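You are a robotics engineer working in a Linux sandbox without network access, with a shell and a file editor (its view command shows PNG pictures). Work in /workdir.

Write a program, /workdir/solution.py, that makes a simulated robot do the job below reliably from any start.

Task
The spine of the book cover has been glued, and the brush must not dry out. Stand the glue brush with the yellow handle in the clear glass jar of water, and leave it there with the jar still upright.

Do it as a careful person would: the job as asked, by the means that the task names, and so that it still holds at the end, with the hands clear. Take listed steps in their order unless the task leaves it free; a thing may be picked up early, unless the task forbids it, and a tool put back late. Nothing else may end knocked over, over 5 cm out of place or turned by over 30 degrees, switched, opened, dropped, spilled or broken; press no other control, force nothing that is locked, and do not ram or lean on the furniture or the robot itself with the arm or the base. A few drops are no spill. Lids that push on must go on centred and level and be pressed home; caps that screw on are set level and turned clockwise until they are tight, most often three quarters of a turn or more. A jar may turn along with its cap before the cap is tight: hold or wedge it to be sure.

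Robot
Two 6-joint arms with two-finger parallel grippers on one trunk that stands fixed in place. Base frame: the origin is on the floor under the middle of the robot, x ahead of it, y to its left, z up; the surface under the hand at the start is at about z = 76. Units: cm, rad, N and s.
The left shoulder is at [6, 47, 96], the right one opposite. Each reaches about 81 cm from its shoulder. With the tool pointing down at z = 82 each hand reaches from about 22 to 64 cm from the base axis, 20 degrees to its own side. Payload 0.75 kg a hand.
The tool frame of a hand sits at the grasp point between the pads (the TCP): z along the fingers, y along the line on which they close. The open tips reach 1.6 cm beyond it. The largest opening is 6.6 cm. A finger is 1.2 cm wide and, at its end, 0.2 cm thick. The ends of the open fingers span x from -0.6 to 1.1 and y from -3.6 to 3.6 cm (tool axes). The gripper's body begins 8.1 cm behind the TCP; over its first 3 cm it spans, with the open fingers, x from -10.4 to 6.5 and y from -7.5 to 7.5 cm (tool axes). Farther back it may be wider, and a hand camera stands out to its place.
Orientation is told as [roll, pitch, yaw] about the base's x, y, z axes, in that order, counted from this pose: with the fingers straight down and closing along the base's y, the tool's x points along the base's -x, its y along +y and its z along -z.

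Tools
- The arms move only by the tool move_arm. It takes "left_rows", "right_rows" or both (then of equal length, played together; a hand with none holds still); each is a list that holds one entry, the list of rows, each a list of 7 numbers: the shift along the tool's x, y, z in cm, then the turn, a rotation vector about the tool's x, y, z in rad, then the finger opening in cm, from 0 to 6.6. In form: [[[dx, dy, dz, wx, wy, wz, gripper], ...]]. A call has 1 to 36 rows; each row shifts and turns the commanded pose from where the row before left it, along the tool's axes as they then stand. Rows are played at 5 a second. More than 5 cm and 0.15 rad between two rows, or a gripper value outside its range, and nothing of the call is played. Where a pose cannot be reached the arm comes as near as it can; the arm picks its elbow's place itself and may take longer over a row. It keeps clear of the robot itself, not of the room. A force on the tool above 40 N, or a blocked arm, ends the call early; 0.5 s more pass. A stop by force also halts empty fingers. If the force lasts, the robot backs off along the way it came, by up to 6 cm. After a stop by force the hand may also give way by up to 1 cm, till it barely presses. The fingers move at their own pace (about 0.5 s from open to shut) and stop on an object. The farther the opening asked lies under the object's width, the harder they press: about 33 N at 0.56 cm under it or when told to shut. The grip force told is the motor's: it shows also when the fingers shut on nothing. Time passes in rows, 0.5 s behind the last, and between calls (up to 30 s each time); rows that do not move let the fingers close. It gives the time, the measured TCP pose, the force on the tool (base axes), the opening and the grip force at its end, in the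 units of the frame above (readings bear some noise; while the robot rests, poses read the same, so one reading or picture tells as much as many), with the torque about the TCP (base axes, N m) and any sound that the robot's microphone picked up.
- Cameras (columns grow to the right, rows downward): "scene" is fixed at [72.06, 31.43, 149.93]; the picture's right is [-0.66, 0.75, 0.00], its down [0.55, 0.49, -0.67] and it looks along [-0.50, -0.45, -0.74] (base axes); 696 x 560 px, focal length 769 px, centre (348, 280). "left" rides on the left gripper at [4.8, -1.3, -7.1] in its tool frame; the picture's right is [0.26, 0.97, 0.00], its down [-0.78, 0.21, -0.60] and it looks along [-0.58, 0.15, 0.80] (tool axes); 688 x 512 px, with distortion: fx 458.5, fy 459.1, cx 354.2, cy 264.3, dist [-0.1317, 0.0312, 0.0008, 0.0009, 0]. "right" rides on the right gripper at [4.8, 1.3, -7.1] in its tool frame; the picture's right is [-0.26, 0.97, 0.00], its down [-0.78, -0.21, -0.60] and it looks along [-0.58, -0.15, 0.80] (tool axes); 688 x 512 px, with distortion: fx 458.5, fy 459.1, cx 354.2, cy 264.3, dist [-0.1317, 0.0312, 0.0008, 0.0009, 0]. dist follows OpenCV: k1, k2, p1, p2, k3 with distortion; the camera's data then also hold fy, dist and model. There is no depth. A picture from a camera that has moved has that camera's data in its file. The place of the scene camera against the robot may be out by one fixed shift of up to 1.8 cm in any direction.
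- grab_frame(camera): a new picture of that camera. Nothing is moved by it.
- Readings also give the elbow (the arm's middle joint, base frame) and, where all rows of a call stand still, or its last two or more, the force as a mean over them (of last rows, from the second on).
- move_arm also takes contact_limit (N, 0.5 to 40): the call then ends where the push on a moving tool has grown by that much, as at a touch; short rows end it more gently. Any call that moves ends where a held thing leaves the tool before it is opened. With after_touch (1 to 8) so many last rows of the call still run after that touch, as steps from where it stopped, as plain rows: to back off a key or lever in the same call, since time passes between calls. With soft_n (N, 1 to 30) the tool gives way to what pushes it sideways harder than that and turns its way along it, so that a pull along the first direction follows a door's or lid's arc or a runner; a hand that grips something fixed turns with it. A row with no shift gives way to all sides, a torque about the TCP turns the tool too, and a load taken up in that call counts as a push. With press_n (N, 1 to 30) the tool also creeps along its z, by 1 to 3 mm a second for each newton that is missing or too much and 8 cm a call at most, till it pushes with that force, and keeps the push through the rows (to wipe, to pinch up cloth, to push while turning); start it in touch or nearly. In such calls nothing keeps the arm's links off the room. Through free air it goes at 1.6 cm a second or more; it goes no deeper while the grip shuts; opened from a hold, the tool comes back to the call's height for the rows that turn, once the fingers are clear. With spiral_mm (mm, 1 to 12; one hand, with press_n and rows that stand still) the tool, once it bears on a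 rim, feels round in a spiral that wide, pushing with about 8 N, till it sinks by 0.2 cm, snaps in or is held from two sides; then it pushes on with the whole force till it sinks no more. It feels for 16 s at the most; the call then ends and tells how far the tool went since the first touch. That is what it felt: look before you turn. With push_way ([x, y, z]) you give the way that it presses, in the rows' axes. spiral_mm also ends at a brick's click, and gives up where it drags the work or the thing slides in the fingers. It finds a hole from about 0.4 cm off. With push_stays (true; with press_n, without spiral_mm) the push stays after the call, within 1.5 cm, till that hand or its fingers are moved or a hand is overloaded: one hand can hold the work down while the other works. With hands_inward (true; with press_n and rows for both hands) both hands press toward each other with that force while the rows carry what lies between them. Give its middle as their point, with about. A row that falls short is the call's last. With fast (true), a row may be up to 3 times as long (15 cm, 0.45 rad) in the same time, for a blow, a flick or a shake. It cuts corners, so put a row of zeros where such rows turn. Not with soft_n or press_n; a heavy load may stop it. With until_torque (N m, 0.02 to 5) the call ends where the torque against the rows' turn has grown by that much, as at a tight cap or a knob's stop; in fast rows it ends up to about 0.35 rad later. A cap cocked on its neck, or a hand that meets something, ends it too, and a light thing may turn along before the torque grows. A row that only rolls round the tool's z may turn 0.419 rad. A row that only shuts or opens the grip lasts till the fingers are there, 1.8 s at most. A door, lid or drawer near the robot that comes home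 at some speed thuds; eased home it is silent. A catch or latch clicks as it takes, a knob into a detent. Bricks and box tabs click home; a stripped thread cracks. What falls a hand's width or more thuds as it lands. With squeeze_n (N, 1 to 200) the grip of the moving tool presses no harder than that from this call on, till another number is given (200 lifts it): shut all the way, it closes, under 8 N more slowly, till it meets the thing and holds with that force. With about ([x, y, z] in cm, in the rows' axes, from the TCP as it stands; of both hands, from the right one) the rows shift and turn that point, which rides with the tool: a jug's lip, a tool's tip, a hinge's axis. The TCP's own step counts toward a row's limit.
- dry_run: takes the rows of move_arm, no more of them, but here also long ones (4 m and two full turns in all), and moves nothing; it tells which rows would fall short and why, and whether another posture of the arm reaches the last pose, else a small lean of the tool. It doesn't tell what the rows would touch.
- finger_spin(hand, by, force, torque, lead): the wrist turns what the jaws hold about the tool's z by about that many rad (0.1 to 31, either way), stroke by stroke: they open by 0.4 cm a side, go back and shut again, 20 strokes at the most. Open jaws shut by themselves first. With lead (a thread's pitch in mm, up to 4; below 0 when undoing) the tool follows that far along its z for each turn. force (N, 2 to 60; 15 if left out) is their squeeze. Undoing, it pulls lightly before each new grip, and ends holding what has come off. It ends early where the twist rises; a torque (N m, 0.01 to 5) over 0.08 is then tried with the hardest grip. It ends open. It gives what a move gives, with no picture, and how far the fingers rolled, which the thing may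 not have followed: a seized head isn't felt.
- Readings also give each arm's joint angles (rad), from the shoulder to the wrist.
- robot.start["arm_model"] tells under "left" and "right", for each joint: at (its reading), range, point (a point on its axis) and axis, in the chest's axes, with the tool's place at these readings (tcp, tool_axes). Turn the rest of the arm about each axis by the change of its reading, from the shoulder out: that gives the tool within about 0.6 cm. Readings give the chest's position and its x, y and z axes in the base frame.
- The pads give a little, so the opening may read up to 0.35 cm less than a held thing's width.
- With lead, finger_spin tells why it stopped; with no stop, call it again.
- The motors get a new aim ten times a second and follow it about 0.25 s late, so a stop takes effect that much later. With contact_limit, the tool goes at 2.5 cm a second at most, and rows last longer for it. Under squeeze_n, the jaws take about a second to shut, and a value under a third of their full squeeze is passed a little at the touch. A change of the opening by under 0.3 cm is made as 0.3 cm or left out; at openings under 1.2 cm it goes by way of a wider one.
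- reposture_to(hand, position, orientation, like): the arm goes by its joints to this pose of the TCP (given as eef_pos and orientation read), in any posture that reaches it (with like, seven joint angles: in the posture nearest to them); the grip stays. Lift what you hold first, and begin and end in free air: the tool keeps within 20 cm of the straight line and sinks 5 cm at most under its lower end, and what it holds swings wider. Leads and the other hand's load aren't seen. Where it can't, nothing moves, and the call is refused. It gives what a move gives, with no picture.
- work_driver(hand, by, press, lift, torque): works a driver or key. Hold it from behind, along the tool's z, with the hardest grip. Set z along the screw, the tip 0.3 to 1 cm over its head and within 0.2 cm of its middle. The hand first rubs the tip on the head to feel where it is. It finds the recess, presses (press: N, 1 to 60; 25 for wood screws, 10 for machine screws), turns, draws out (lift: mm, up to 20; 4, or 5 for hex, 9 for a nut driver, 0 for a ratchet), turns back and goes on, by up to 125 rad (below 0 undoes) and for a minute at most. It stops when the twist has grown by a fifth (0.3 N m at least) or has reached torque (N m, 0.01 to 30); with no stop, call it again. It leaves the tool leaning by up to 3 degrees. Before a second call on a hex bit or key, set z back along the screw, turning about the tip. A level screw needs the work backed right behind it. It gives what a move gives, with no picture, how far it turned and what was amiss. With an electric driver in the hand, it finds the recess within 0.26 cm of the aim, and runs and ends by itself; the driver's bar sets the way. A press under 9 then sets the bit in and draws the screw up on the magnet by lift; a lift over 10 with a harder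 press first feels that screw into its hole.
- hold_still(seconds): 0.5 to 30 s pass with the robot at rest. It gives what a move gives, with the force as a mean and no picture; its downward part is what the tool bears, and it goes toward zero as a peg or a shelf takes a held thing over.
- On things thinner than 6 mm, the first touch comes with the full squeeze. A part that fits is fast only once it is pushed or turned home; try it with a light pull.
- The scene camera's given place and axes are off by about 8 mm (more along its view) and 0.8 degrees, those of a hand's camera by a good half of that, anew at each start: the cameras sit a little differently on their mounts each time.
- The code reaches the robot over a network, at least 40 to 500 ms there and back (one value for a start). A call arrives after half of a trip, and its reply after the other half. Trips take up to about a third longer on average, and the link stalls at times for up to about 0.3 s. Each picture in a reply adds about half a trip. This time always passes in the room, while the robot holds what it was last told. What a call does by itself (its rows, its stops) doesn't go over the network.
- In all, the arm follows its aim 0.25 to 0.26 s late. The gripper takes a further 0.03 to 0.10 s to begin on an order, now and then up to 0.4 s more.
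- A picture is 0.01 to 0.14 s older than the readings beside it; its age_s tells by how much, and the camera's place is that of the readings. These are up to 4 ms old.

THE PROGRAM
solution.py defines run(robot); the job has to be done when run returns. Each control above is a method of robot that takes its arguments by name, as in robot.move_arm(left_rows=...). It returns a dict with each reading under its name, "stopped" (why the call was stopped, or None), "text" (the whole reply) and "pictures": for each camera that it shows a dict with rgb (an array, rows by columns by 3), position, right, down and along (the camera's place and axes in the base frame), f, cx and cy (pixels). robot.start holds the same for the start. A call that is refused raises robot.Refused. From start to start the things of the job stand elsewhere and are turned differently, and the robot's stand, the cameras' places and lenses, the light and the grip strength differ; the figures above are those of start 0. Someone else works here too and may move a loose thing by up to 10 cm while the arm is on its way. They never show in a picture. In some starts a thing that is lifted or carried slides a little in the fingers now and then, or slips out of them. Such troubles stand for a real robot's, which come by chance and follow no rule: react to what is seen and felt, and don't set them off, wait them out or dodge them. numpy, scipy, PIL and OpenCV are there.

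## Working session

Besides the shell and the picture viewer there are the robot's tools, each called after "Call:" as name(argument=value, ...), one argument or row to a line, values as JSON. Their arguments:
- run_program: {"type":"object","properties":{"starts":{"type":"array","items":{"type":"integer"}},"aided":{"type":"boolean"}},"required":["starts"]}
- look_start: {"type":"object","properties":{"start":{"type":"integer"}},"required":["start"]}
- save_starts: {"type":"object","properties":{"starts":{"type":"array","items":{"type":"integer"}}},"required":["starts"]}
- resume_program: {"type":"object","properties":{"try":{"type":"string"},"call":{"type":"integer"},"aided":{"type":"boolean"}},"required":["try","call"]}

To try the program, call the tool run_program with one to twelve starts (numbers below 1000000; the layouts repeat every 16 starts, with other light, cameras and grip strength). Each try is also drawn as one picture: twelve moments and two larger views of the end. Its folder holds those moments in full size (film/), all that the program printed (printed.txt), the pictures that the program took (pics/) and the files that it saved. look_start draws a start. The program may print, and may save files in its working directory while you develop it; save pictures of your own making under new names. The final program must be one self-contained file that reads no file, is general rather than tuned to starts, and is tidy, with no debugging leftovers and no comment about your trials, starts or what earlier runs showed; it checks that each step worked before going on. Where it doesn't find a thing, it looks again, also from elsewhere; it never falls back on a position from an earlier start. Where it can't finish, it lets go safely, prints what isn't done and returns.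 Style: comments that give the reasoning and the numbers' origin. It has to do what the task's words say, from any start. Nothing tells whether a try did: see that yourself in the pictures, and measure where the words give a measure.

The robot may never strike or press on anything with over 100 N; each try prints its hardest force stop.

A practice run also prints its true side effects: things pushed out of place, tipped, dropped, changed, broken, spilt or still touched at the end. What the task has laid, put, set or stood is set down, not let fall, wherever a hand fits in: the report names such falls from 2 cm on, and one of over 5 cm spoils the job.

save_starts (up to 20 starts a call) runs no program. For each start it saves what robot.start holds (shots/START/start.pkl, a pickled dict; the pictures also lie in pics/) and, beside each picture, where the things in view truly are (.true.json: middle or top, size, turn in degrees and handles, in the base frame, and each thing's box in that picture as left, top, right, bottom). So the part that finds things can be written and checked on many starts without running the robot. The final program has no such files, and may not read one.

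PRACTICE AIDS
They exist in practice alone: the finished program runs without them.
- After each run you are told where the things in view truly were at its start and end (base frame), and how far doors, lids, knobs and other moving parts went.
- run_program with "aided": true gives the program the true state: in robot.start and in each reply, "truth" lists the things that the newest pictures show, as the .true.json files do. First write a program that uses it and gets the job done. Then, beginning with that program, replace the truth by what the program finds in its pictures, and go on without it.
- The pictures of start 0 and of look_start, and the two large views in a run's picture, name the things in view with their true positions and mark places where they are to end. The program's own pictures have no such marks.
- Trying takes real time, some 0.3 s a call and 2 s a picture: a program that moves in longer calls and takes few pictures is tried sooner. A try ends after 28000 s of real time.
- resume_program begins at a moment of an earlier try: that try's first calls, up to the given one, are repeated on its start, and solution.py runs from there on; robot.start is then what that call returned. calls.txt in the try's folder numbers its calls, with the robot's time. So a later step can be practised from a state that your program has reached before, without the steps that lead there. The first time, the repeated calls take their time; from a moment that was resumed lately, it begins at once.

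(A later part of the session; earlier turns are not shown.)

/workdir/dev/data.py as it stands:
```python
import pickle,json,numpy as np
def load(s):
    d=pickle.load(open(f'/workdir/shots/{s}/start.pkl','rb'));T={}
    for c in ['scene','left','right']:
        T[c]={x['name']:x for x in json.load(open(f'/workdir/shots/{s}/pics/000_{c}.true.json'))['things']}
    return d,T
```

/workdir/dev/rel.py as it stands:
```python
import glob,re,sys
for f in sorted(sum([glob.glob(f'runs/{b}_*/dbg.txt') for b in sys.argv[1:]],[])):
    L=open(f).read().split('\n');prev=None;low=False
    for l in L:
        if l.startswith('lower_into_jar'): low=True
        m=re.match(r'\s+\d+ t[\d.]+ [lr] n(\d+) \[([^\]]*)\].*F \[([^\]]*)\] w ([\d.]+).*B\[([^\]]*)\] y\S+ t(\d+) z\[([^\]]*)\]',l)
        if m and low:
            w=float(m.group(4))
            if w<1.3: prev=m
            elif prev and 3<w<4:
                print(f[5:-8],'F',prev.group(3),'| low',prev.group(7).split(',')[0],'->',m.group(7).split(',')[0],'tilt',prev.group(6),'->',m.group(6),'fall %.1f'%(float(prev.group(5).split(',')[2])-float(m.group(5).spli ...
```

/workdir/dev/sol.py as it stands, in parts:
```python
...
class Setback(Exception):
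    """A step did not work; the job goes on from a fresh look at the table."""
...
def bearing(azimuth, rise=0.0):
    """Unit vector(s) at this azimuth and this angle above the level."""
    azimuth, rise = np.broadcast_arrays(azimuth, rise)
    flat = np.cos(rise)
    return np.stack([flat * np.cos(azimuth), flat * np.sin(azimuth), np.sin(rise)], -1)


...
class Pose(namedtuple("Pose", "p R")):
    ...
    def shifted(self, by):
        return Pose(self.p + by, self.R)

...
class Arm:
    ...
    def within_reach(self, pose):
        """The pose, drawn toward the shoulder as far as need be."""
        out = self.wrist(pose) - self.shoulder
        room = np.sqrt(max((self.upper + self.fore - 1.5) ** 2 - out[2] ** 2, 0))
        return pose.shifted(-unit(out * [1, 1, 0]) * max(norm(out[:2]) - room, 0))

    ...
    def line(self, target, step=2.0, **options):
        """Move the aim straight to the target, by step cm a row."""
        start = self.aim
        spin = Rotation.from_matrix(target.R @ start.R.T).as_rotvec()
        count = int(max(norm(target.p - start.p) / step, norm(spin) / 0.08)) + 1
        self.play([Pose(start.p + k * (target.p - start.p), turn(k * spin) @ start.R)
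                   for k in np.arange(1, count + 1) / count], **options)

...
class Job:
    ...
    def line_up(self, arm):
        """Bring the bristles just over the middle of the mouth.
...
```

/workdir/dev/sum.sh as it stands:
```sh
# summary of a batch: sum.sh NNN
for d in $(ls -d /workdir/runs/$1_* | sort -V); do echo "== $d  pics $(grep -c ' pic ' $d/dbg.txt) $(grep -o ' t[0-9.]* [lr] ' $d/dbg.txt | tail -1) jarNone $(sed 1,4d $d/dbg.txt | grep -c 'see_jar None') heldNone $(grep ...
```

```bash
cd /workdir && sh dev/sum.sh 014 | grep -v fit_held; python3 dev/rel.py 014; cp dev/sol.py dev/sol_v014.py; cat > dev/inj.py <<'E'


# ======== wrong beliefs, to exercise the recovery code (practice only)
_run2=run
def run(robot):
    seed=int(abs(robot.start['pictures']['scene']['position'][0])*100);rng=np.random.default_rng(seed);mode=seed%3;done=[]
    print('mode',mode)
    if mode==0:
        f=Job.stand_in_jar
        def w(self,*a):
            if not done: done.append(1);self.jar=self.jar+9.5*bearing(rng.uniform(0,6.3))
            return f(self,*a)
        Job.stand_in_jar=w
    elif mode==1:
        f=Job.lower_into_jar
        def w(self,arm,plan):
            if not done:
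                done.append(1);d=rng.uniform(3,9)*bearing(rng.uniform(0,6.3));print('off',d);self.jar=self.jar+d;arm.line(arm.within_reach(arm.aim.shifted(d)))
            return f(self,arm,plan)
        Job.lower_into_jar=w
    else:
        f=Job.stand_in_jar
        def w(self,*a):
            if not done: done.append(1);self.line_up(*a);raise Setback('test')
            return f(self,*a)
        Job.stand_in_jar=w
    _run2(robot)
E
cat dev/inj.py >> solution.py; cd dev; python3 - <<'E'
from data import load
print([(s,int(abs(load(s)[0]['pictures']['scene']['position'][0])*100)%3) for s in range(62,80)])
E
```

```text
== /workdir/runs/014_start42  pics 17  t78.8 r  jarNone 1 heldNone 0 standFalse 0 lie 0.2 0.5 0.6 1.4 1.3 1.5 
pick_up right side1 tilt10 sw0 grip13.0 merit 1.00 stand [ 1. 20. 20.]
>>> Done: the brush stands in the upright jar.
== /workdir/runs/014_start43  pics 26  t130.4 l  jarNone 2 heldNone 0 standFalse 0 lie 0.4 0.6 0.7 0.9 0.9 1.0 0.3 0.0 0.4 0.5 0.6 0.6 0.7 
pick_up left side1 tilt-20 sw0 grip14.5 merit 1.00 stand [  0.58 290.02  20.  ]
>>> Setback: the brush slipped out of the fingers.
pick_up left side1 tilt-10 sw0 grip13.0 merit 0.71 stand [  0.6  290.02  10.  ]
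pick_up left side1 tilt-20 sw0 grip14.5 merit 0.79 stand [  0.58 290.02  20.  ]
>>> Done: the brush stands in the upright jar.
== /workdir/runs/014_start48  pics 23  t93.1 r  jarNone 1 heldNone 0 standFalse 0 lie 0.2 0.3 0.5 15.2 0.2 0.2 0.3 0.4 0.5 0.7 
pick_up right side1 tilt0 sw0 grip13.0 merit 1.00 stand [ 0.9 30.  10. ]
>>> Setback: the brush has moved.
pick_up right side1 tilt0 sw0 grip13.0 merit 1.00 stand [ 0.9 30.  10. ]
>>> Done: the brush stands in the upright jar.
== /workdir/runs/014_start49  pics 23  t132.1 l  jarNone 1 heldNone 0 standFalse 0 lie 0.4 0.9 0.8 19.4 0.4 1.0 0.9 1.0 1.2 1.5 
pick_up left side1 tilt0 sw0 grip13.0 merit 1.00 stand [  1.   290.02  20.  ]
>>> Setback: the brush has moved.
pick_up left side1 tilt0 sw0 grip13.0 merit 1.00 stand [  1.   220.02  20.  ]
>>> Done: the brush stands in the upright jar.
== /workdir/runs/014_start50  pics 22  t124.6 r  jarNone 1 heldNone 0 standFalse 0 lie 0.4 0.5 13.0 0.6 0.8 0.9 0.9 0.9 0.9 
pick_up right side1 tilt0 sw0 grip13.0 merit 1.00 stand [ 0.89 20.   20.  ]
>>> Setback: the brush has moved.
pick_up right side-1 tilt10 sw0 grip13.0 merit 1.00 stand [ 1. 20. 20.]
>>> Done: the brush stands in the upright jar.
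== /workdir/runs/014_start52  pics 16  t66.3 r  jarNone 0 heldNone 0 standFalse 0 lie 0.3 0.6 0.8 0.8 0.9 0.9 
pick_up right side1 tilt0 sw0 grip13.0 merit 1.00 stand [ 0.89 20.   10.  ]
>>> Done: the brush stands in the upright jar.
== /workdir/runs/014_start53  pics 23  t115.1 r  jarNone 1 heldNone 0 standFalse 0 lie 0.2 0.3 0.5 17.9 0.2 0.2 0.4 0.4 0.4 0.4 
pick_up right side1 tilt10 sw0 grip13.0 merit 1.00 stand [ 0.85 30.   10.  ]
>>> Setback: the brush has moved.
pick_up right side1 tilt10 sw0 grip13.0 merit 1.00 stand [ 0.85 30.   10.  ]
>>> Done: the brush stands in the upright jar.
== /workdir/runs/014_start56  pics 16  t81.8 r  jarNone 0 heldNone 0 standFalse 0 lie 0.9 0.7 0.8 1.0 1.2 1.3 
pick_up right side-1 tilt10 sw0 grip13.0 merit 1.00 stand [ 1.  0. 20.]
>>> Done: the brush stands in the upright jar.
== /workdir/runs/014_start58  pics 16  t76.1 r  jarNone 0 heldNone 0 standFalse 0 lie 0.7 0.6 0.7 0.7 0.8 1.0 
pick_up right side1 tilt0 sw0 grip13.0 merit 1.00 stand [ 1. 30. 20.]
>>> Done: the brush stands in the upright jar.
== /workdir/runs/014_start59  pics 34  t171.6 r  jarNone 4 heldNone 0 standFalse 1 lie 0.2 0.4 0.6 8.9 0.1 0.3 0.4 0.4 0.4 0.5 0.7 0.6 0.7 0.8 0.8 0.8 
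pick_up left side1 tilt-20 sw0 grip14.5 merit 1.00 stand [  0.58 300.02  20.  ]
>>> Setback: the brush has moved.
pick_up right side-1 tilt0 sw0 grip6.5 merit 1.00 stand [ -3.42  90.01 -15.  ]
handier_place c[45.42 -5.82 76.28] tip[ 45.42 -15.12  76.28] yaw-90 el0
pick_up left side-1 tilt20 sw0 grip13.0 merit 1.00 stand [  1.   300.02  20.  ]
>>> Done: the brush stands in the upright jar.
== /workdir/runs/014_start60  pics 15  t71.6 r  jarNone 1 heldNone 0 standFalse 0 lie 0.2 0.3 0.4 0.4 0.5 0.5 
pick_up right side1 tilt0 sw0 grip13.0 merit 1.00 stand [ 0.89 30.   20.  ]
>>> Done: the brush stands in the upright jar.
== /workdir/runs/014_start61  pics 17  t67.2 l  jarNone 0 heldNone 1 standFalse 0 lie 0.3 0.4 0.6 0.7 0.8 0.9 
pick_up left side-1 tilt20 sw0 grip13.0 merit 1.00 stand [ 0.99 30.   20.  ]
>>> Done: the brush stands in the upright jar.
014_start42 F -0.3, 3.5, 6.6 | low 76.3 -> 76.2 tilt 70 -> 57 fall 0.9
014_start43 F -15.5, -4.1, 8.3 | low 76.3 -> 76.2 tilt 80 -> 57 fall 1.4
014_start48 F -3.5, -9.0, 7.0 | low 76.3 -> 76.2 tilt 79 -> 56 fall 1.5
014_start49 F 4.6, -2.9, 5.6 | low 76.3 -> 76.2 tilt 69 -> 56 fall 0.9
014_start50 F -4.5, -13.4, 4.6 | low 76.3 -> 76.2 tilt 69 -> 56 fall 1.0
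014_start52 F -9.2, -16.2, 4.8 | low 76.3 -> 76.2 tilt 80 -> 56 fall 1.5
014_start53 F -0.2, -2.6, 5.2 | low 76.3 -> 76.2 tilt 80 -> 57 fall 1.4
014_start56 F 0.5, 3.5, 6.0 | low 76.3 -> 76.2 tilt 69 -> 56 fall 1.0
014_start58 F 0.1, -14.4, 6.0 | low 76.3 -> 76.2 tilt 70 -> 56 fall 1.0
014_start59 F 1.9, 0.8, 5.1 | low 76.4 -> 76.2 tilt 70 -> 56 fall 1.1
014_start60 F -2.6, -4.4, 6.9 | low 76.3 -> 76.2 tilt 70 -> 56 fall 1.0
014_start61 F 1.4, -3.4, 5.0 | low 76.5 -> 76.2 tilt 71 -> 56 fall 1.2
[(62, 1), (63, 2), (64, 2), (65, 0), (66, 0), (67, 2), (68, 0), (69, 0), (70, 0), (71, 2), (72, 2), (73, 1), (74, 1), (75, 2), (76, 0), (77, 2), (78, 0), (79, 1)]
```

Call:
run_program(
  starts=[62,73,74,79,65,66,68,70,78,63,64,75],
  aided=true,
)

```text
start 62: the program ran to its end; ended at 84 s after 63 calls; force stops 0; side effects: none; picture: runs/015_start62/film.png
truly, at the start (base frame, cm): glue brush middle [28.1, -0.9, 76.4], turned -87.0 degrees; water jar middle [33.7, 25.4, 80.8], turned -51.0 degrees; ruler middle [53.0, -66.0, 76.1], turned -88.0 degrees; grey board middle [54.5, -25.5, 76.1], turned -4.0 degrees; iron weight middle [67.8, -38.8, 79.9], turned -90.0 degrees; press screw middle [74.5, -66.9, 101.7], turned to 0.0 degrees (shut 0.0, open 2925.0); glue pot middle [55.5, 28.5, 78.3], turned -90.0 degrees; press platen middle [74.5, -65.5, 86.7], slid to 0.0 (shut 0.0, open 6.5)
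truly, at the end (base frame, cm): glue brush middle [35.6, 26.3, 84.1], turned -152.0 degrees; water jar middle [33.7, 25.4, 80.8], turned -51.0 degrees; cotton rag middle [54.6, 57.4, 77.0], its own corners [[58.4, 61.8, 76.1], [63.7, 55.5, 76.1], [48.1, 49.3, 76.1], [50.7, 60.1, 76.5]], 64% lying open; eraser middle [53.0, -9.0, 76.6], turned -65.0 degrees; sponge middle [56.5, 43.0, 77.5]; bone folder middle [55.4, 10.2, 76.3], turned -78.0 degrees; glue pot middle [55.5, 28.5, 78.3], turned -90.0 degrees; grey board middle [54.5, -25.5, 76.1], turned -4.0 degrees
truly, parts that move: press screw turns from 0 (shut) to 2925 (open) degrees: 0 at the start, 0 to 0 on the way, 0 at the end; press platen slides from 0 (shut) to 65 (open) mm: 0 at the start, 0 to 0 on the way, 0 at the end
mode 1
off [0.21 6.8  0.  ]
Done: the brush stands in the upright jar.

start 73: the program ran to its end; ended at 127 s after 90 calls; force stops 0; side effects: none; picture: runs/015_start73/film.png
truly, at the start (base frame, cm): glue brush middle [48.5, -7.5, 76.4], turned -77.0 degrees; water jar middle [48.8, 17.1, 80.8], turned -141.0 degrees; bone folder middle [60.5, 15.2, 76.3], turned -78.0 degrees; glue pot middle [60.5, 33.5, 78.3], turned -90.0 degrees; eraser middle [58.0, -4.0, 76.6], turned -65.0 degrees
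truly, at the end (base frame, cm): glue brush middle [49.8, 15.2, 84.2], turned 111.0 degrees; water jar middle [48.8, 17.1, 80.8], turned -141.0 degrees; eraser middle [58.0, -4.0, 76.6], turned -65.0 degrees; bone folder middle [60.5, 15.2, 76.3], turned -78.0 degrees; sponge middle [61.5, 48.0, 77.5]; cotton rag middle [59.6, 62.4, 77.0], its own corners [[63.4, 66.8, 76.1], [68.7, 60.4, 76.1], [53.1, 54.3, 76.1], [55.7, 65.1, 76.5]], 64% lying open; pencil middle [63.5, -2.5, 76.4], turned -96.0 degrees; glue pot middle [60.5, 33.5, 78.3], turned -90.0 degrees
truly, parts that move: cover spine turns from 90 (shut) to 0 (open) degrees: -0 at the start, -0 to -0 on the way, -0 at the end; front board turns from 90 (shut) to 0 (open) degrees: 0 at the start, 0 to 0 on the way, 0 at the end; third signature turns from 0 (shut) to 175 (open) degrees: -0 at the start, -0 to -0 on the way, -0 at the end; fifth signature turns from 0 (shut) to 175 (open) degrees: -0 at the start, -0 to -0 on the way, -0 at the end; fourth signature turns from 0 (shut) to 175 (open) degrees: -0 at the start, -0 to -0 on the way, -0 at the end; second signature turns from 0 (shut) to 175 (open) degrees: -0 at the start, -0 to -0 on the way, -0 at the end
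mode 1
Setback: the fingers did not close on the handle.
off [-2.14  8.64  0.  ]
Done: the brush stands in the upright jar.

start 74: the program ran to its end; ended at 93 s after 62 calls; force stops 0; side effects: none; picture: runs/015_start74/film.png
truly, at the start (base frame, cm): glue brush middle [31.2, -14.0, 76.4], turned 165.0 degrees; water jar middle [32.2, 11.6, 80.8], turned 114.0 degrees; bone folder middle [55.4, 10.2, 76.3], turned -78.0 degrees; eraser middle [53.0, -9.0, 76.6], turned -65.0 degrees; glue pot middle [55.5, 28.5, 78.3], turned -90.0 degrees
truly, at the end (base frame, cm): glue brush middle [34.1, 12.5, 84.2], turned -153.0 degrees; water jar middle [32.2, 11.6, 80.8], turned 114.0 degrees; glue pot middle [55.5, 28.5, 78.3], turned -90.0 degrees; sponge middle [56.5, 43.0, 77.5]; ruler middle [53.0, -66.0, 76.1], turned -88.0 degrees; bone folder middle [55.4, 10.2, 76.3], turned -78.0 degrees; cotton rag middle [54.6, 57.4, 77.0], its own corners [[58.4, 61.8, 76.1], [63.7, 55.5, 76.1], [48.1, 49.3, 76.1], [50.7, 60.1, 76.5]], 64% lying open; foil sheet middle [67.4, 26.5, 76.1], its own corners [[62.6, 34.0, 76.1], [62.3, 19.1, 76.0], [72.3, 18.9, 76.0], [72.5, 33.9, 76.1]], 100% lying open; grey board middle [54.5, -25.5, 76.1], turned -4.0 degrees; iron weight middle [67.8, -38.8, 79.9], turned -90.0 degrees
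truly, parts that move: press platen slides from 0 (shut) to 65 (open) mm: 0 at the start, 0 to 0 on the way, 0 at the end
mode 1
off [-2.02  5.2   0.  ]
Done: the brush stands in the upright jar.

start 79: the program ran to its end; ended at 109 s after 78 calls; force stops 0; side effects: none; picture: runs/015_start79/film.png
truly, at the start (base frame, cm): glue brush middle [36.5, 2.2, 76.4], turned 166.0 degrees; water jar middle [35.7, 18.6, 80.8], turned -146.0 degrees; glue pot middle [55.5, 28.5, 78.3], turned -90.0 degrees; eraser middle [53.0, -9.0, 76.6], turned -65.0 degrees; sponge middle [56.5, 43.0, 77.5]; bone folder middle [55.5, 10.2, 76.3], turned -78.0 degrees; pencil middle [58.5, -7.5, 76.4], turned -96.0 degrees; cotton rag middle [54.6, 57.4, 77.0], its own corners [[58.4, 61.8, 76.1], [63.7, 55.4, 76.1], [48.1, 49.3, 76.1], [50.7, 60.1, 76.5]], 64% lying open; grey board middle [54.5, -25.5, 76.1], turned -4.0 degrees
truly, at the end (base frame, cm): glue brush middle [37.7, 19.1, 84.2], turned -162.0 degrees; water jar middle [35.7, 18.6, 80.8], turned -146.0 degrees; glue pot middle [55.5, 28.5, 78.3], turned -90.0 degrees; sponge middle [56.5, 43.0, 77.5]; ruler middle [53.0, -66.0, 76.1], turned -88.0 degrees; cotton rag middle [54.6, 57.4, 77.0], its own corners [[58.4, 61.8, 76.1], [63.7, 55.4, 76.1], [48.1, 49.3, 76.1], [50.7, 60.1, 76.5]], 64% lying open; bone folder middle [55.5, 10.2, 76.3], turned -78.0 degrees; foil sheet middle [67.4, 26.4, 76.1], its own corners [[62.6, 34.0, 76.1], [62.3, 19.0, 76.0], [72.3, 18.9, 76.0], [72.6, 33.8, 76.1]], 100% lying open; grey board middle [54.5, -25.5, 76.1], turned -4.0 degrees; iron weight middle [67.8, -38.8, 79.9], turned -90.0 degrees
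truly, parts that move: cover spine turns from 90 (shut) to 0 (open) degrees: -0 at the start, -0 to -0 on the way, -0 at the end; front board turns from 90 (shut) to 0 (open) degrees: 0 at the start, 0 to 0 on the way, 0 at the end
mode 1
Setback: the brush has moved.
off [8.46 2.66 0.  ]
Done: the brush stands in the upright jar.

start 65: the program ran to its end; ended at 77 s after 50 calls; force stops 0; side effects: none; picture: runs/015_start65/film.png
truly, at the start (base frame, cm): glue brush middle [30.3, -6.2, 76.4], turned -27.0 degrees; water jar middle [44.0, 9.5, 80.8], turned -46.0 degrees; eraser middle [53.0, -9.0, 76.6], turned -65.0 degrees; pencil middle [58.5, -7.5, 76.4], turned -96.0 degrees; grey board middle [54.5, -25.5, 76.1], turned -4.0 degrees; bone folder middle [55.5, 10.2, 76.3], turned -78.0 degrees; glue pot middle [55.5, 28.5, 78.3], turned -90.0 degrees
truly, at the end (base frame, cm): glue brush middle [44.2, 11.6, 84.2], turned -102.0 degrees; water jar middle [44.0, 9.5, 80.8], turned -46.0 degrees; glue pot middle [55.5, 28.5, 78.3], turned -90.0 degrees; bone folder middle [55.5, 10.2, 76.3], turned -78.0 degrees; ruler middle [53.0, -66.0, 76.1], turned -88.0 degrees; foil sheet middle [67.4, 26.4, 76.1], its own corners [[62.6, 34.0, 76.1], [62.3, 19.0, 76.0], [72.3, 18.9, 76.0], [72.6, 33.8, 76.1]], 100% lying open; grey board middle [54.5, -25.5, 76.1], turned -4.0 degrees; iron weight middle [67.8, -38.8, 79.9], turned -90.0 degrees
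truly, parts that move: front board turns from 90 (shut) to 0 (open) degrees: 0 at the start, 0 to 0 on the way, 0 at the end
mode 0
Done: the brush stands in the upright jar.

start 66: the program ran to its end; ended at 85 s after 55 calls; force stops 0; side effects: none; picture: runs/015_start66/film.png
truly, at the start (base frame, cm): glue brush middle [29.6, -10.0, 76.4], turned 10.0 degrees; water jar middle [40.3, 6.3, 80.8], turned 122.0 degrees; eraser middle [53.0, -19.0, 76.6], turned -65.0 degrees; pencil middle [58.5, -17.5, 76.4], turned -96.0 degrees; glue pot middle [55.5, 18.5, 78.3], turned -90.0 degrees
truly, at the end (base frame, cm): glue brush middle [42.1, 7.4, 84.3], turned -147.0 degrees; water jar middle [40.3, 6.3, 80.8], turned 122.0 degrees; grey board middle [54.5, -35.5, 76.1], turned -4.0 degrees; ruler middle [53.0, -76.0, 76.1], turned -88.0 degrees; bone folder middle [55.4, 0.2, 76.3], turned -78.0 degrees; iron weight middle [67.8, -48.8, 79.9], turned -90.0 degrees; glue pot middle [55.5, 18.5, 78.3], turned -90.0 degrees
truly, parts that move: front board turns from 90 (shut) to 0 (open) degrees: 0 at the start, 0 to 0 on the way, 0 at the end
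mode 0
Done: the brush stands in the upright jar.

start 68: the program ran to its end; ended at 131 s after 70 calls; force stops 0; side effects: none; picture: runs/015_start68/film.png
truly, at the start (base frame, cm): glue brush middle [48.1, -17.6, 76.4], turned -93.0 degrees; water jar middle [42.2, 6.9, 80.8], turned -78.0 degrees; bone folder middle [65.5, 10.2, 76.3], turned -78.0 degrees; eraser middle [63.0, -9.0, 76.6], turned -65.0 degrees
truly, at the end (base frame, cm): glue brush middle [42.6, 8.9, 84.2], turned -104.0 degrees; water jar middle [42.2, 6.9, 80.8], turned -78.0 degrees; bone folder middle [65.5, 10.2, 76.3], turned -78.0 degrees; ruler middle [63.0, -66.0, 76.1], turned -88.0 degrees
truly, parts that move: cover spine turns from 90 (shut) to 0 (open) degrees: -0 at the start, -0 to -0 on the way, -0 at the end; fifth signature turns from 0 (shut) to 175 (open) degrees: -0 at the start, -0 to -0 on the way, -0 at the end; third signature turns from 0 (shut) to 175 (open) degrees: -0 at the start, -0 to -0 on the way, -0 at the end; fourth signature turns from 0 (shut) to 175 (open) degrees: -0 at the start, -0 to -0 on the way, -0 at the end; second signature turns from 0 (shut) to 175 (open) degrees: -0 at the start, -0 to -0 on the way, -0 at the end
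mode 0
Setback: the brush has moved.
Done: the brush stands in the upright jar.

start 70: the program ran to its end; ended at 87 s after 53 calls; force stops 0; side effects: none; picture: runs/015_start70/film.png
truly, at the start (base frame, cm): glue brush middle [40.0, -15.7, 76.4], turned 138.0 degrees; water jar middle [47.6, 13.4, 80.8], turned -105.0 degrees; eraser middle [58.0, -14.0, 76.6], turned -65.0 degrees; pencil middle [63.5, -12.5, 76.4], turned -96.0 degrees; bone folder middle [60.4, 5.2, 76.3], turned -78.0 degrees; grey board middle [59.5, -30.5, 76.1], turned -4.0 degrees
truly, at the end (base frame, cm): glue brush middle [45.6, 12.8, 84.2], turned 18.0 degrees; water jar middle [47.6, 13.4, 80.8], turned -104.0 degrees; glue pot middle [60.5, 23.5, 78.3], turned -90.0 degrees; sponge middle [61.5, 38.0, 77.5]; foil sheet middle [72.4, 21.4, 76.1], its own corners [[67.6, 29.0, 76.1], [67.3, 14.0, 76.0], [77.3, 13.9, 76.0], [77.6, 28.8, 76.1]], 100% lying open; cotton rag middle [59.6, 52.4, 77.0], its own corners [[63.4, 56.8, 76.1], [68.7, 50.4, 76.1], [53.1, 44.3, 76.1], [55.7, 55.1, 76.5]], 64% lying open; bone folder middle [60.4, 5.2, 76.3], turned -78.0 degrees; ruler middle [58.0, -71.0, 76.1], turned -88.0 degrees; grey board middle [59.5, -30.5, 76.1], turned -4.0 degrees
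truly, parts that move: cover spine turns from 90 (shut) to 0 (open) degrees: -0 at the start, -0 to -0 on the way, -0 at the end; front board turns from 90 (shut) to 0 (open) degrees: 0 at the start, 0 to 0 on the way, 0 at the end
mode 0
Done: the brush stands in the upright jar.

start 78: the program ran to its end; ended at 72 s after 46 calls; force stops 0; side effects: none; picture: runs/015_start78/film.png
truly, at the start (base frame, cm): glue brush middle [28.1, -0.9, 76.4], turned -87.0 degrees; water jar middle [33.7, 25.4, 80.8], turned -51.0 degrees; eraser middle [53.0, -9.0, 76.6], turned -65.0 degrees; bone folder middle [55.5, 10.2, 76.3], turned -78.0 degrees; pencil middle [58.5, -7.5, 76.4], turned -96.0 degrees
truly, at the end (base frame, cm): glue brush middle [33.0, 23.5, 84.2], turned 70.0 degrees; water jar middle [33.7, 25.4, 80.8], turned -51.0 degrees; cotton rag middle [54.6, 57.4, 77.0], its own corners [[58.4, 61.8, 76.1], [63.7, 55.4, 76.1], [48.1, 49.3, 76.1], [50.7, 60.1, 76.5]], 64% lying open; bone folder middle [55.5, 10.2, 76.3], turned -78.0 degrees; sponge middle [56.5, 43.0, 77.5]; glue pot middle [55.5, 28.5, 78.3], turned -90.0 degrees; grey board middle [54.5, -25.5, 76.1], turned -4.0 degrees
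mode 0
Done: the brush stands in the upright jar.

start 63: the program ran to its end; ended at 237 s after 123 calls; force stops 0; side effects: none; picture: runs/015_start63/film.png
truly, at the start (base frame, cm): glue brush middle [36.5, 2.2, 76.4], turned 166.0 degrees; water jar middle [35.7, 18.6, 80.8], turned -146.0 degrees; eraser middle [53.0, -9.0, 76.6], turned -65.0 degrees; bone folder middle [55.5, 10.2, 76.3], turned -78.0 degrees; pencil middle [58.5, -7.5, 76.4], turned -96.0 degrees; grey board middle [54.5, -25.5, 76.1], turned -4.0 degrees
truly, at the end (base frame, cm): glue brush middle [35.8, 20.7, 84.2], turned -92.0 degrees; water jar middle [35.7, 18.6, 80.8], turned -146.0 degrees; glue pot middle [55.5, 28.5, 78.3], turned -90.0 degrees; sponge middle [56.5, 43.0, 77.5]; ruler middle [53.0, -66.0, 76.1], turned -88.0 degrees; cotton rag middle [54.6, 57.4, 77.0], its own corners [[58.4, 61.8, 76.1], [63.7, 55.4, 76.1], [48.1, 49.3, 76.1], [50.7, 60.1, 76.5]], 64% lying open; bone folder middle [55.5, 10.2, 76.3], turned -78.0 degrees; foil sheet middle [67.4, 26.4, 76.1], its own corners [[62.6, 34.0, 76.1], [62.3, 19.0, 76.0], [72.3, 18.9, 76.0], [72.6, 33.8, 76.1]], 100% lying open; grey board middle [54.5, -25.5, 76.1], turned -4.0 degrees; iron weight middle [67.8, -38.8, 79.9], turned -90.0 degrees
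truly, parts that move: cover spine turns from 90 (shut) to 0 (open) degrees: -0 at the start, -0 to -0 on the way, -0 at the end; front board turns from 90 (shut) to 0 (open) degrees: 0 at the start, 0 to 0 on the way, 0 at the end
mode 2
Setback: test.
Setback: the brush has moved.
Done: the brush stands in the upright jar.

start 64: the program ran to its end; ended at 154 s after 101 calls; force stops 0; side effects: none; picture: runs/015_start64/film.png
truly, at the start (base frame, cm): glue brush middle [38.4, -13.3, 76.4], turned -157.0 degrees; water jar middle [43.3, 13.0, 80.8], turned 11.0 degrees; eraser middle [58.0, -9.0, 76.6], turned -65.0 degrees; grey board middle [59.5, -25.5, 76.1], turned -4.0 degrees; pencil middle [63.5, -7.5, 76.4], turned -96.0 degrees
truly, at the end (base frame, cm): glue brush middle [45.1, 13.9, 84.2], turned -158.0 degrees; water jar middle [43.3, 13.0, 80.8], turned 11.0 degrees; glue pot middle [60.5, 28.5, 78.3], turned -90.0 degrees; sponge middle [61.5, 43.0, 77.5]; bone folder middle [60.5, 10.2, 76.3], turned -78.0 degrees; foil sheet middle [72.4, 26.4, 76.1], its own corners [[67.6, 34.0, 76.1], [67.3, 19.0, 76.0], [77.3, 18.9, 76.0], [77.6, 33.8, 76.1]], 100% lying open; ruler middle [58.0, -66.0, 76.1], turned -88.0 degrees; cotton rag middle [59.6, 57.4, 77.0], its own corners [[63.4, 61.8, 76.1], [68.7, 55.4, 76.1], [53.1, 49.3, 76.1], [55.7, 60.1, 76.5]], 64% lying open
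truly, parts that move: cover spine turns from 90 (shut) to 0 (open) degrees: -0 at the start, -0 to -0 on the way, -0 at the end; front board turns from 90 (shut) to 0 (open) degrees: 0 at the start, 0 to 0 on the way, 0 at the end
mode 2
Setback: test.
Done: the brush stands in the upright jar.

start 75: the program ran to its end; ended at 138 s after 104 calls; force stops 0; side effects: none; picture: runs/015_start75/film.png
truly, at the start (base frame, cm): glue brush middle [35.0, -4.5, 76.4], turned 122.0 degrees; water jar middle [50.7, 39.0, 80.8], turned -111.0 degrees; ruler middle [63.0, -56.0, 76.1], turned -88.0 degrees; glue pot middle [65.5, 38.5, 78.3], turned -90.0 degrees; sponge middle [66.5, 53.0, 77.5]
truly, at the end (base frame, cm): glue brush middle [50.9, 36.9, 84.1], turned 94.0 degrees; water jar middle [50.7, 39.0, 80.8], turned -111.0 degrees; sponge middle [66.5, 53.0, 77.5]; glue pot middle [65.5, 38.5, 78.3], turned -90.0 degrees; cotton rag middle [64.6, 67.4, 77.0], its own corners [[68.4, 71.8, 76.1], [73.7, 65.5, 76.1], [58.1, 59.3, 76.1], [60.7, 70.1, 76.5]], 64% lying open
truly, parts that move: cover spine turns from 90 (shut) to 0 (open) degrees: -0 at the start, -0 to -0 on the way, -0 at the end; front board turns from 90 (shut) to 0 (open) degrees: 0 at the start, 0 to 0 on the way, 0 at the end
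mode 2
Setback: test.
Done: the brush stands in the upright jar.
```

```bash
cd /workdir && sh dev/sum.sh 015 | cut -c1-130
```

```text
== /workdir/runs/015_start62  pics 22  t83.1 l  jarNone 0 heldNone 0 standFalse 0 lie 0.2 0.4 0.6 0.7 0.8 0.8 
pick_up left side-1 tilt10 sw0 grip13.0 merit 1.00 stand [ 1. 40. 20.]
>>> off [0.21 6.8  0.  ]
>>> Done: the brush stands in the upright jar.
fit_held n2 misfit 0.51 side-1 tilt11 sw-1 grip12.9 ERR[-0.03 -0.37  0.15]
fit_held n2 misfit 0.50 side-1 tilt11 sw-0 grip12.9 ERR[-0.11 -0.13  0.1 ]
fit_held n2 misfit 0.51 side-1 tilt11 sw-0 grip13.0 ERR[-0.26 -0.03  0.12]
fit_held n2 misfit 0.52 side-1 tilt11 sw-1 grip13.1 ERR[-0.06  0.06 -0.12]
fit_held n2 misfit 0.52 side-1 tilt11 sw-0 grip13.0 ERR[-0.08 -0.18  0.03]
fit_held n2 misfit 0.53 side-1 tilt11 sw0 grip13.2 ERR[-0.11 -0.23  0.11]
== /workdir/runs/015_start63  pics 35  t234.8 r  jarNone 4 heldNone 0 standFalse 0 lie 0.6 1.9 1.8 1.9 1.8 2.1 0.5 0.5 13.1 0.4 0.
pick_up left side1 tilt0 sw0 grip13.0 merit 1.00 stand [  1.   210.02  20.  ]
>>> Setback: test.
handier_place c[36.87  2.13 76.5 ] tip[41.52 10.19 76.5 ] yaw60 el0
pick_up left side1 tilt0 sw0 grip13.0 merit 1.00 stand [  1.   210.02  20.  ]
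>>> Setback: the brush has moved.
pick_up right side-1 tilt10 sw0 grip14.5 merit 1.00 stand [ 0.7  90.01 10.  ]
>>> Done: the brush stands in the upright jar.
fit_held n2 misfit 0.37 side1 tilt0 sw5 grip14.4 ERR[ 0.03 -0.4  -0.12]
fit_held n2 misfit 0.31 side1 tilt0 sw5 grip14.6 ERR[-0.04 -0.26 -0.26]
fit_held n2 misfit 0.34 side-1 tilt9 sw-1 grip14.5 ERR[ 0.05 -0.25 -0.27]
fit_held n2 misfit 0.34 side-1 tilt10 sw-1 grip14.3 ERR[-0.04 -0.21 -0.07]
fit_held n2 misfit 0.37 side-1 tilt8 sw-2 grip14.4 ERR[-0.09 -0.06 -0.16]
== /workdir/runs/015_start64  pics 29  t153.3 r  jarNone 1 heldNone 0 standFalse 0 lie 0.4 0.4 0.4 0.4 0.4 0.4 0.5 0.5 0.5 0.6 0.5
pick_up right side1 tilt10 sw0 grip13.0 merit 1.00 stand [ 0.82 30.   10.  ]
>>> Setback: test.
handier_place c[ 38.14 -13.37  76.25] tip[38.14 -4.07 76.25] yaw90 el0
pick_up right side1 tilt10 sw0 grip13.0 merit 1.00 stand [ 0.82 30.   10.  ]
>>> Done: the brush stands in the upright jar.
fit_held n2 misfit 0.32 side1 tilt9 sw3 grip13.7 ERR[-0.13  0.13 -0.59]
fit_held n2 misfit 0.27 side1 tilt8 sw3 grip13.5 ERR[-0.04  0.39 -0.45]
fit_held n2 misfit 0.32 side1 tilt9 sw2 grip12.9 ERR[-0.07  0.23 -0.52]
fit_held n2 misfit 0.27 side1 tilt9 sw3 grip12.8 ERR[-0.02  0.39 -0.37]
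fit_held n2 misfit 0.32 side1 tilt9 sw2 grip12.7 ERR[-0.03  0.31 -0.28]
== /workdir/runs/015_start65  pics 16  t76.1 r  jarNone 0 heldNone 0 standFalse 0 lie 0.2 0.7 0.6 0.6 0.7 0.7 
pick_up right side1 tilt0 sw0 grip13.0 merit 1.00 stand [ 0.9 30.  10. ]
>>> Done: the brush stands in the upright jar.
fit_held n2 misfit 0.35 side1 tilt-0 sw-0 grip12.4 ERR[-0.2  -0.1  -0.11]
fit_held n2 misfit 0.37 side1 tilt-0 sw0 grip12.7 ERR[-0.19 -0.28 -0.41]
fit_held n2 misfit 0.37 side1 tilt-1 sw0 grip12.8 ERR[-0.18 -0.2  -0.51]
== /workdir/runs/015_start66  pics 18  t84.8 l  jarNone 2 heldNone 0 standFalse 0 lie 0.2 0.5 0.9 0.9 1.0 1.1 
pick_up right side1 tilt0 sw0 grip13.0 merit 1.00 stand [ 0.89 10.   20.  ]
>>> Done: the brush stands in the upright jar.
fit_held n2 misfit 0.42 side1 tilt4 sw-1 grip13.4 ERR[ 0.09 -0.1  -0.19]
fit_held n2 misfit 0.41 side1 tilt3 sw-1 grip13.8 ERR[-0.04 -0.13 -0.21]
fit_held n2 misfit 0.42 side1 tilt3 sw-1 grip13.8 ERR[-0.06 -0.04 -0.24]
== /workdir/runs/015_start68  pics 24  t129.6 r  jarNone 1 heldNone 0 standFalse 0 lie 0.3 0.9 17.9 0.3 0.9 0.9 1.1 1.1 1.1 
pick_up right side-1 tilt10 sw0 grip13.0 merit 1.00 stand [ 0.92 30.   20.  ]
>>> Setback: the brush has moved.
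pick_up right side1 tilt0 sw0 grip13.0 merit 1.00 stand [ 0.9 20.  10. ]
>>> Done: the brush stands in the upright jar.
fit_held n2 misfit 0.33 side1 tilt-1 sw4 grip14.8 ERR[ 0.22  0.08 -0.07]
fit_held n2 misfit 0.32 side1 tilt-0 sw7 grip14.6 ERR[-0.01 -0.06 -0.24]
fit_held n2 misfit 0.29 side1 tilt-0 sw7 grip14.5 ERR[-0.02 -0.06 -0.19]
fit_held n2 misfit 0.36 side1 tilt-0 sw7 grip14.6 ERR[-0.11 -0.09 -0.38]
== /workdir/runs/015_start70  pics 18  t86.1 r  jarNone 0 heldNone 0 standFalse 0 lie 0.8 0.7 0.9 1.0 1.1 1.3 
pick_up right side1 tilt10 sw0 grip13.0 merit 1.00 stand [ 0.74 30.    0.  ]
>>> Done: the brush stands in the upright jar.
fit_held n2 misfit 0.38 side1 tilt9 sw2 grip11.3 ERR[ 0.17 -0.38 -0.09]
fit_held n2 misfit 0.45 side1 tilt9 sw1 grip11.2 ERR[ 0.14 -0.07 -0.03]
fit_held n2 misfit 0.41 side1 tilt9 sw2 grip11.3 ERR[ 0.04 -0.11 -0.04]
fit_held n2 misfit 0.48 side1 tilt9 sw2 grip11.5 ERR[ 0.04 -0.05 -0.09]
== /workdir/runs/015_start73  pics 32  t126.7 r  jarNone 2 heldNone 0 standFalse 0 lie 0.3 1.2 1.7 1.7 1.8 1.8 0.3 1.1 1.5 1.6 1.6
pick_up left side-1 tilt30 sw0 grip13.0 merit 0.90 stand [  0.9  290.02  10.  ]
>>> Setback: the fingers did not close on the handle.
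pick_up left side-1 tilt30 sw0 grip13.0 merit 0.90 stand [  0.9  240.02  20.  ]
>>> off [-2.14  8.64  0.  ]
>>> Done: the brush stands in the upright jar.
fit_held n2 misfit 0.52 side-1 tilt25 sw4 grip11.2 ERR[-0.15  0.17 -0.32]
fit_held n2 misfit 0.53 side-1 tilt25 sw3 grip11.1 ERR[-0.17  0.05 -0.2 ]
fit_held n2 misfit 0.46 side-1 tilt25 sw3 grip10.6 ERR[0.23 0.11 0.1 ]
fit_held n2 misfit 0.95 side-1 tilt25 sw3 grip11.4 ERR[-0.15  0.22 -0.51]
fit_held n2 misfit 0.47 side-1 tilt25 sw3 grip11.0 ERR[-0.01  0.08 -0.16]
fit_held n2 misfit 0.53 side-1 tilt26 sw3 grip10.8 ERR[-0.06  0.11 -0.16]
== /workdir/runs/015_start74  pics 20  t92.6 r  jarNone 0 heldNone 0 standFalse 0 lie 0.1 0.9 1.0 0.9 0.9 0.9 
pick_up right side-1 tilt10 sw0 grip13.0 merit 1.00 stand [ 0.89 40.   20.  ]
>>> off [-2.02  5.2   0.  ]
>>> Done: the brush stands in the upright jar.
fit_held n2 misfit 0.24 side-1 tilt9 sw-1 grip13.4 ERR[-0.13  0.15 -0.47]
fit_held n2 misfit 0.20 side-1 tilt8 sw-1 grip13.3 ERR[-0.15  0.37 -0.33]
fit_held n2 misfit 0.30 side-1 tilt9 sw-1 grip13.5 ERR[-0.34  0.33 -0.53]
fit_held n2 misfit 0.26 side-1 tilt10 sw2 grip13.4 ERR[-0.18  0.08 -0.37]
fit_held n2 misfit 0.24 side-1 tilt10 sw1 grip13.5 ERR[-0.1   0.11 -0.41]
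== /workdir/runs/015_start75  pics 32  t137.2 l  jarNone 2 heldNone 1 standFalse 0 lie 0.2 0.3 0.4 0.5 0.5 0.5 0.4 0.6 0.5 0.6 0.6
pick_up left side1 tilt-20 sw0 grip14.5 merit 0.64 stand [  0.56 310.02  10.  ]
>>> Setback: test.
handier_place c[44.57 10.8  76.26] tip[36.52 15.45 76.26] yaw150 el0
pick_up left side1 tilt0 sw0 grip13.0 merit 0.96 stand [  0.9  310.02  10.  ]
>>> Done: the brush stands in the upright jar.
fit_held n2 misfit 0.32 side1 tilt-20 sw-2 grip15.0 ERR[ 0.31  0.06 -0.21]
fit_held n2 misfit 0.32 side1 tilt-20 sw-3 grip14.8 ERR[ 0.16 -0.01 -0.05]
fit_held n2 misfit 0.31 side1 tilt-20 sw-2 grip14.8 ERR[ 0.22  0.12 -0.14]
fit_held n2 misfit 0.26 side1 tilt0 sw-2 grip13.9 ERR[ 0.25  0.22 -0.35]
fit_held n2 misfit 0.27 side1 tilt-0 sw-2 grip13.8 ERR[ 0.08  0.12 -0.19]
fit_held n2 misfit 0.28 side1 tilt-0 sw-3 grip13.7 ERR[-0.05  0.14 -0.13]
== /workdir/runs/015_start78  pics 16  t71.6 l  jarNone 0 heldNone 0 standFalse 0 lie 0.2 0.8 0.8 0.8 0.8 0.8 
pick_up left side-1 tilt10 sw0 grip13.0 merit 1.00 stand [  0.99 240.02  20.  ]
>>> Done: the brush stands in the upright jar.
fit_held n2 misfit 0.39 side-1 tilt7 sw1 grip12.7 ERR[-0.08 -0.09 -0.43]
fit_held n2 misfit 0.39 side-1 tilt6 sw0 grip12.6 ERR[ 0.07 -0.15 -0.27]
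fit_held n2 misfit 0.36 side-1 tilt6 sw1 grip12.7 ERR[ 0.14  0.05 -0.37]
== /workdir/runs/015_start79  pics 26  t109.0 r  jarNone 2 heldNone 0 standFalse 0 lie 0.2 1.2 13.8 0.2 0.2 0.2 0.2 0.2 0.2 
pick_up left side1 tilt0 sw0 grip13.0 merit 0.91 stand [  0.96 230.02  20.  ]
>>> Setback: the brush has moved.
pick_up right side1 tilt10 sw0 grip13.0 merit 1.00 stand [ 0.87 40.   10.  ]
>>> off [8.46 2.66 0.  ]
>>> Done: the brush stands in the upright jar.
fit_held n2 misfit 0.31 side1 tilt11 sw1 grip14.1 ERR[-0.18 -0.17 -0.37]
fit_held n2 misfit 0.31 side1 tilt11 sw1 grip14.1 ERR[-0.16 -0.15 -0.43]
fit_held n2 misfit 0.33 side1 tilt10 sw2 grip14.0 ERR[-0.31 -0.02 -0.19]
fit_held n2 misfit 0.30 side1 tilt11 sw2 grip14.1 ERR[-0.12  0.05 -0.33]
fit_held n2 misfit 0.28 side1 tilt11 sw2 grip13.9 ERR[-0.23  0.12 -0.28]
```

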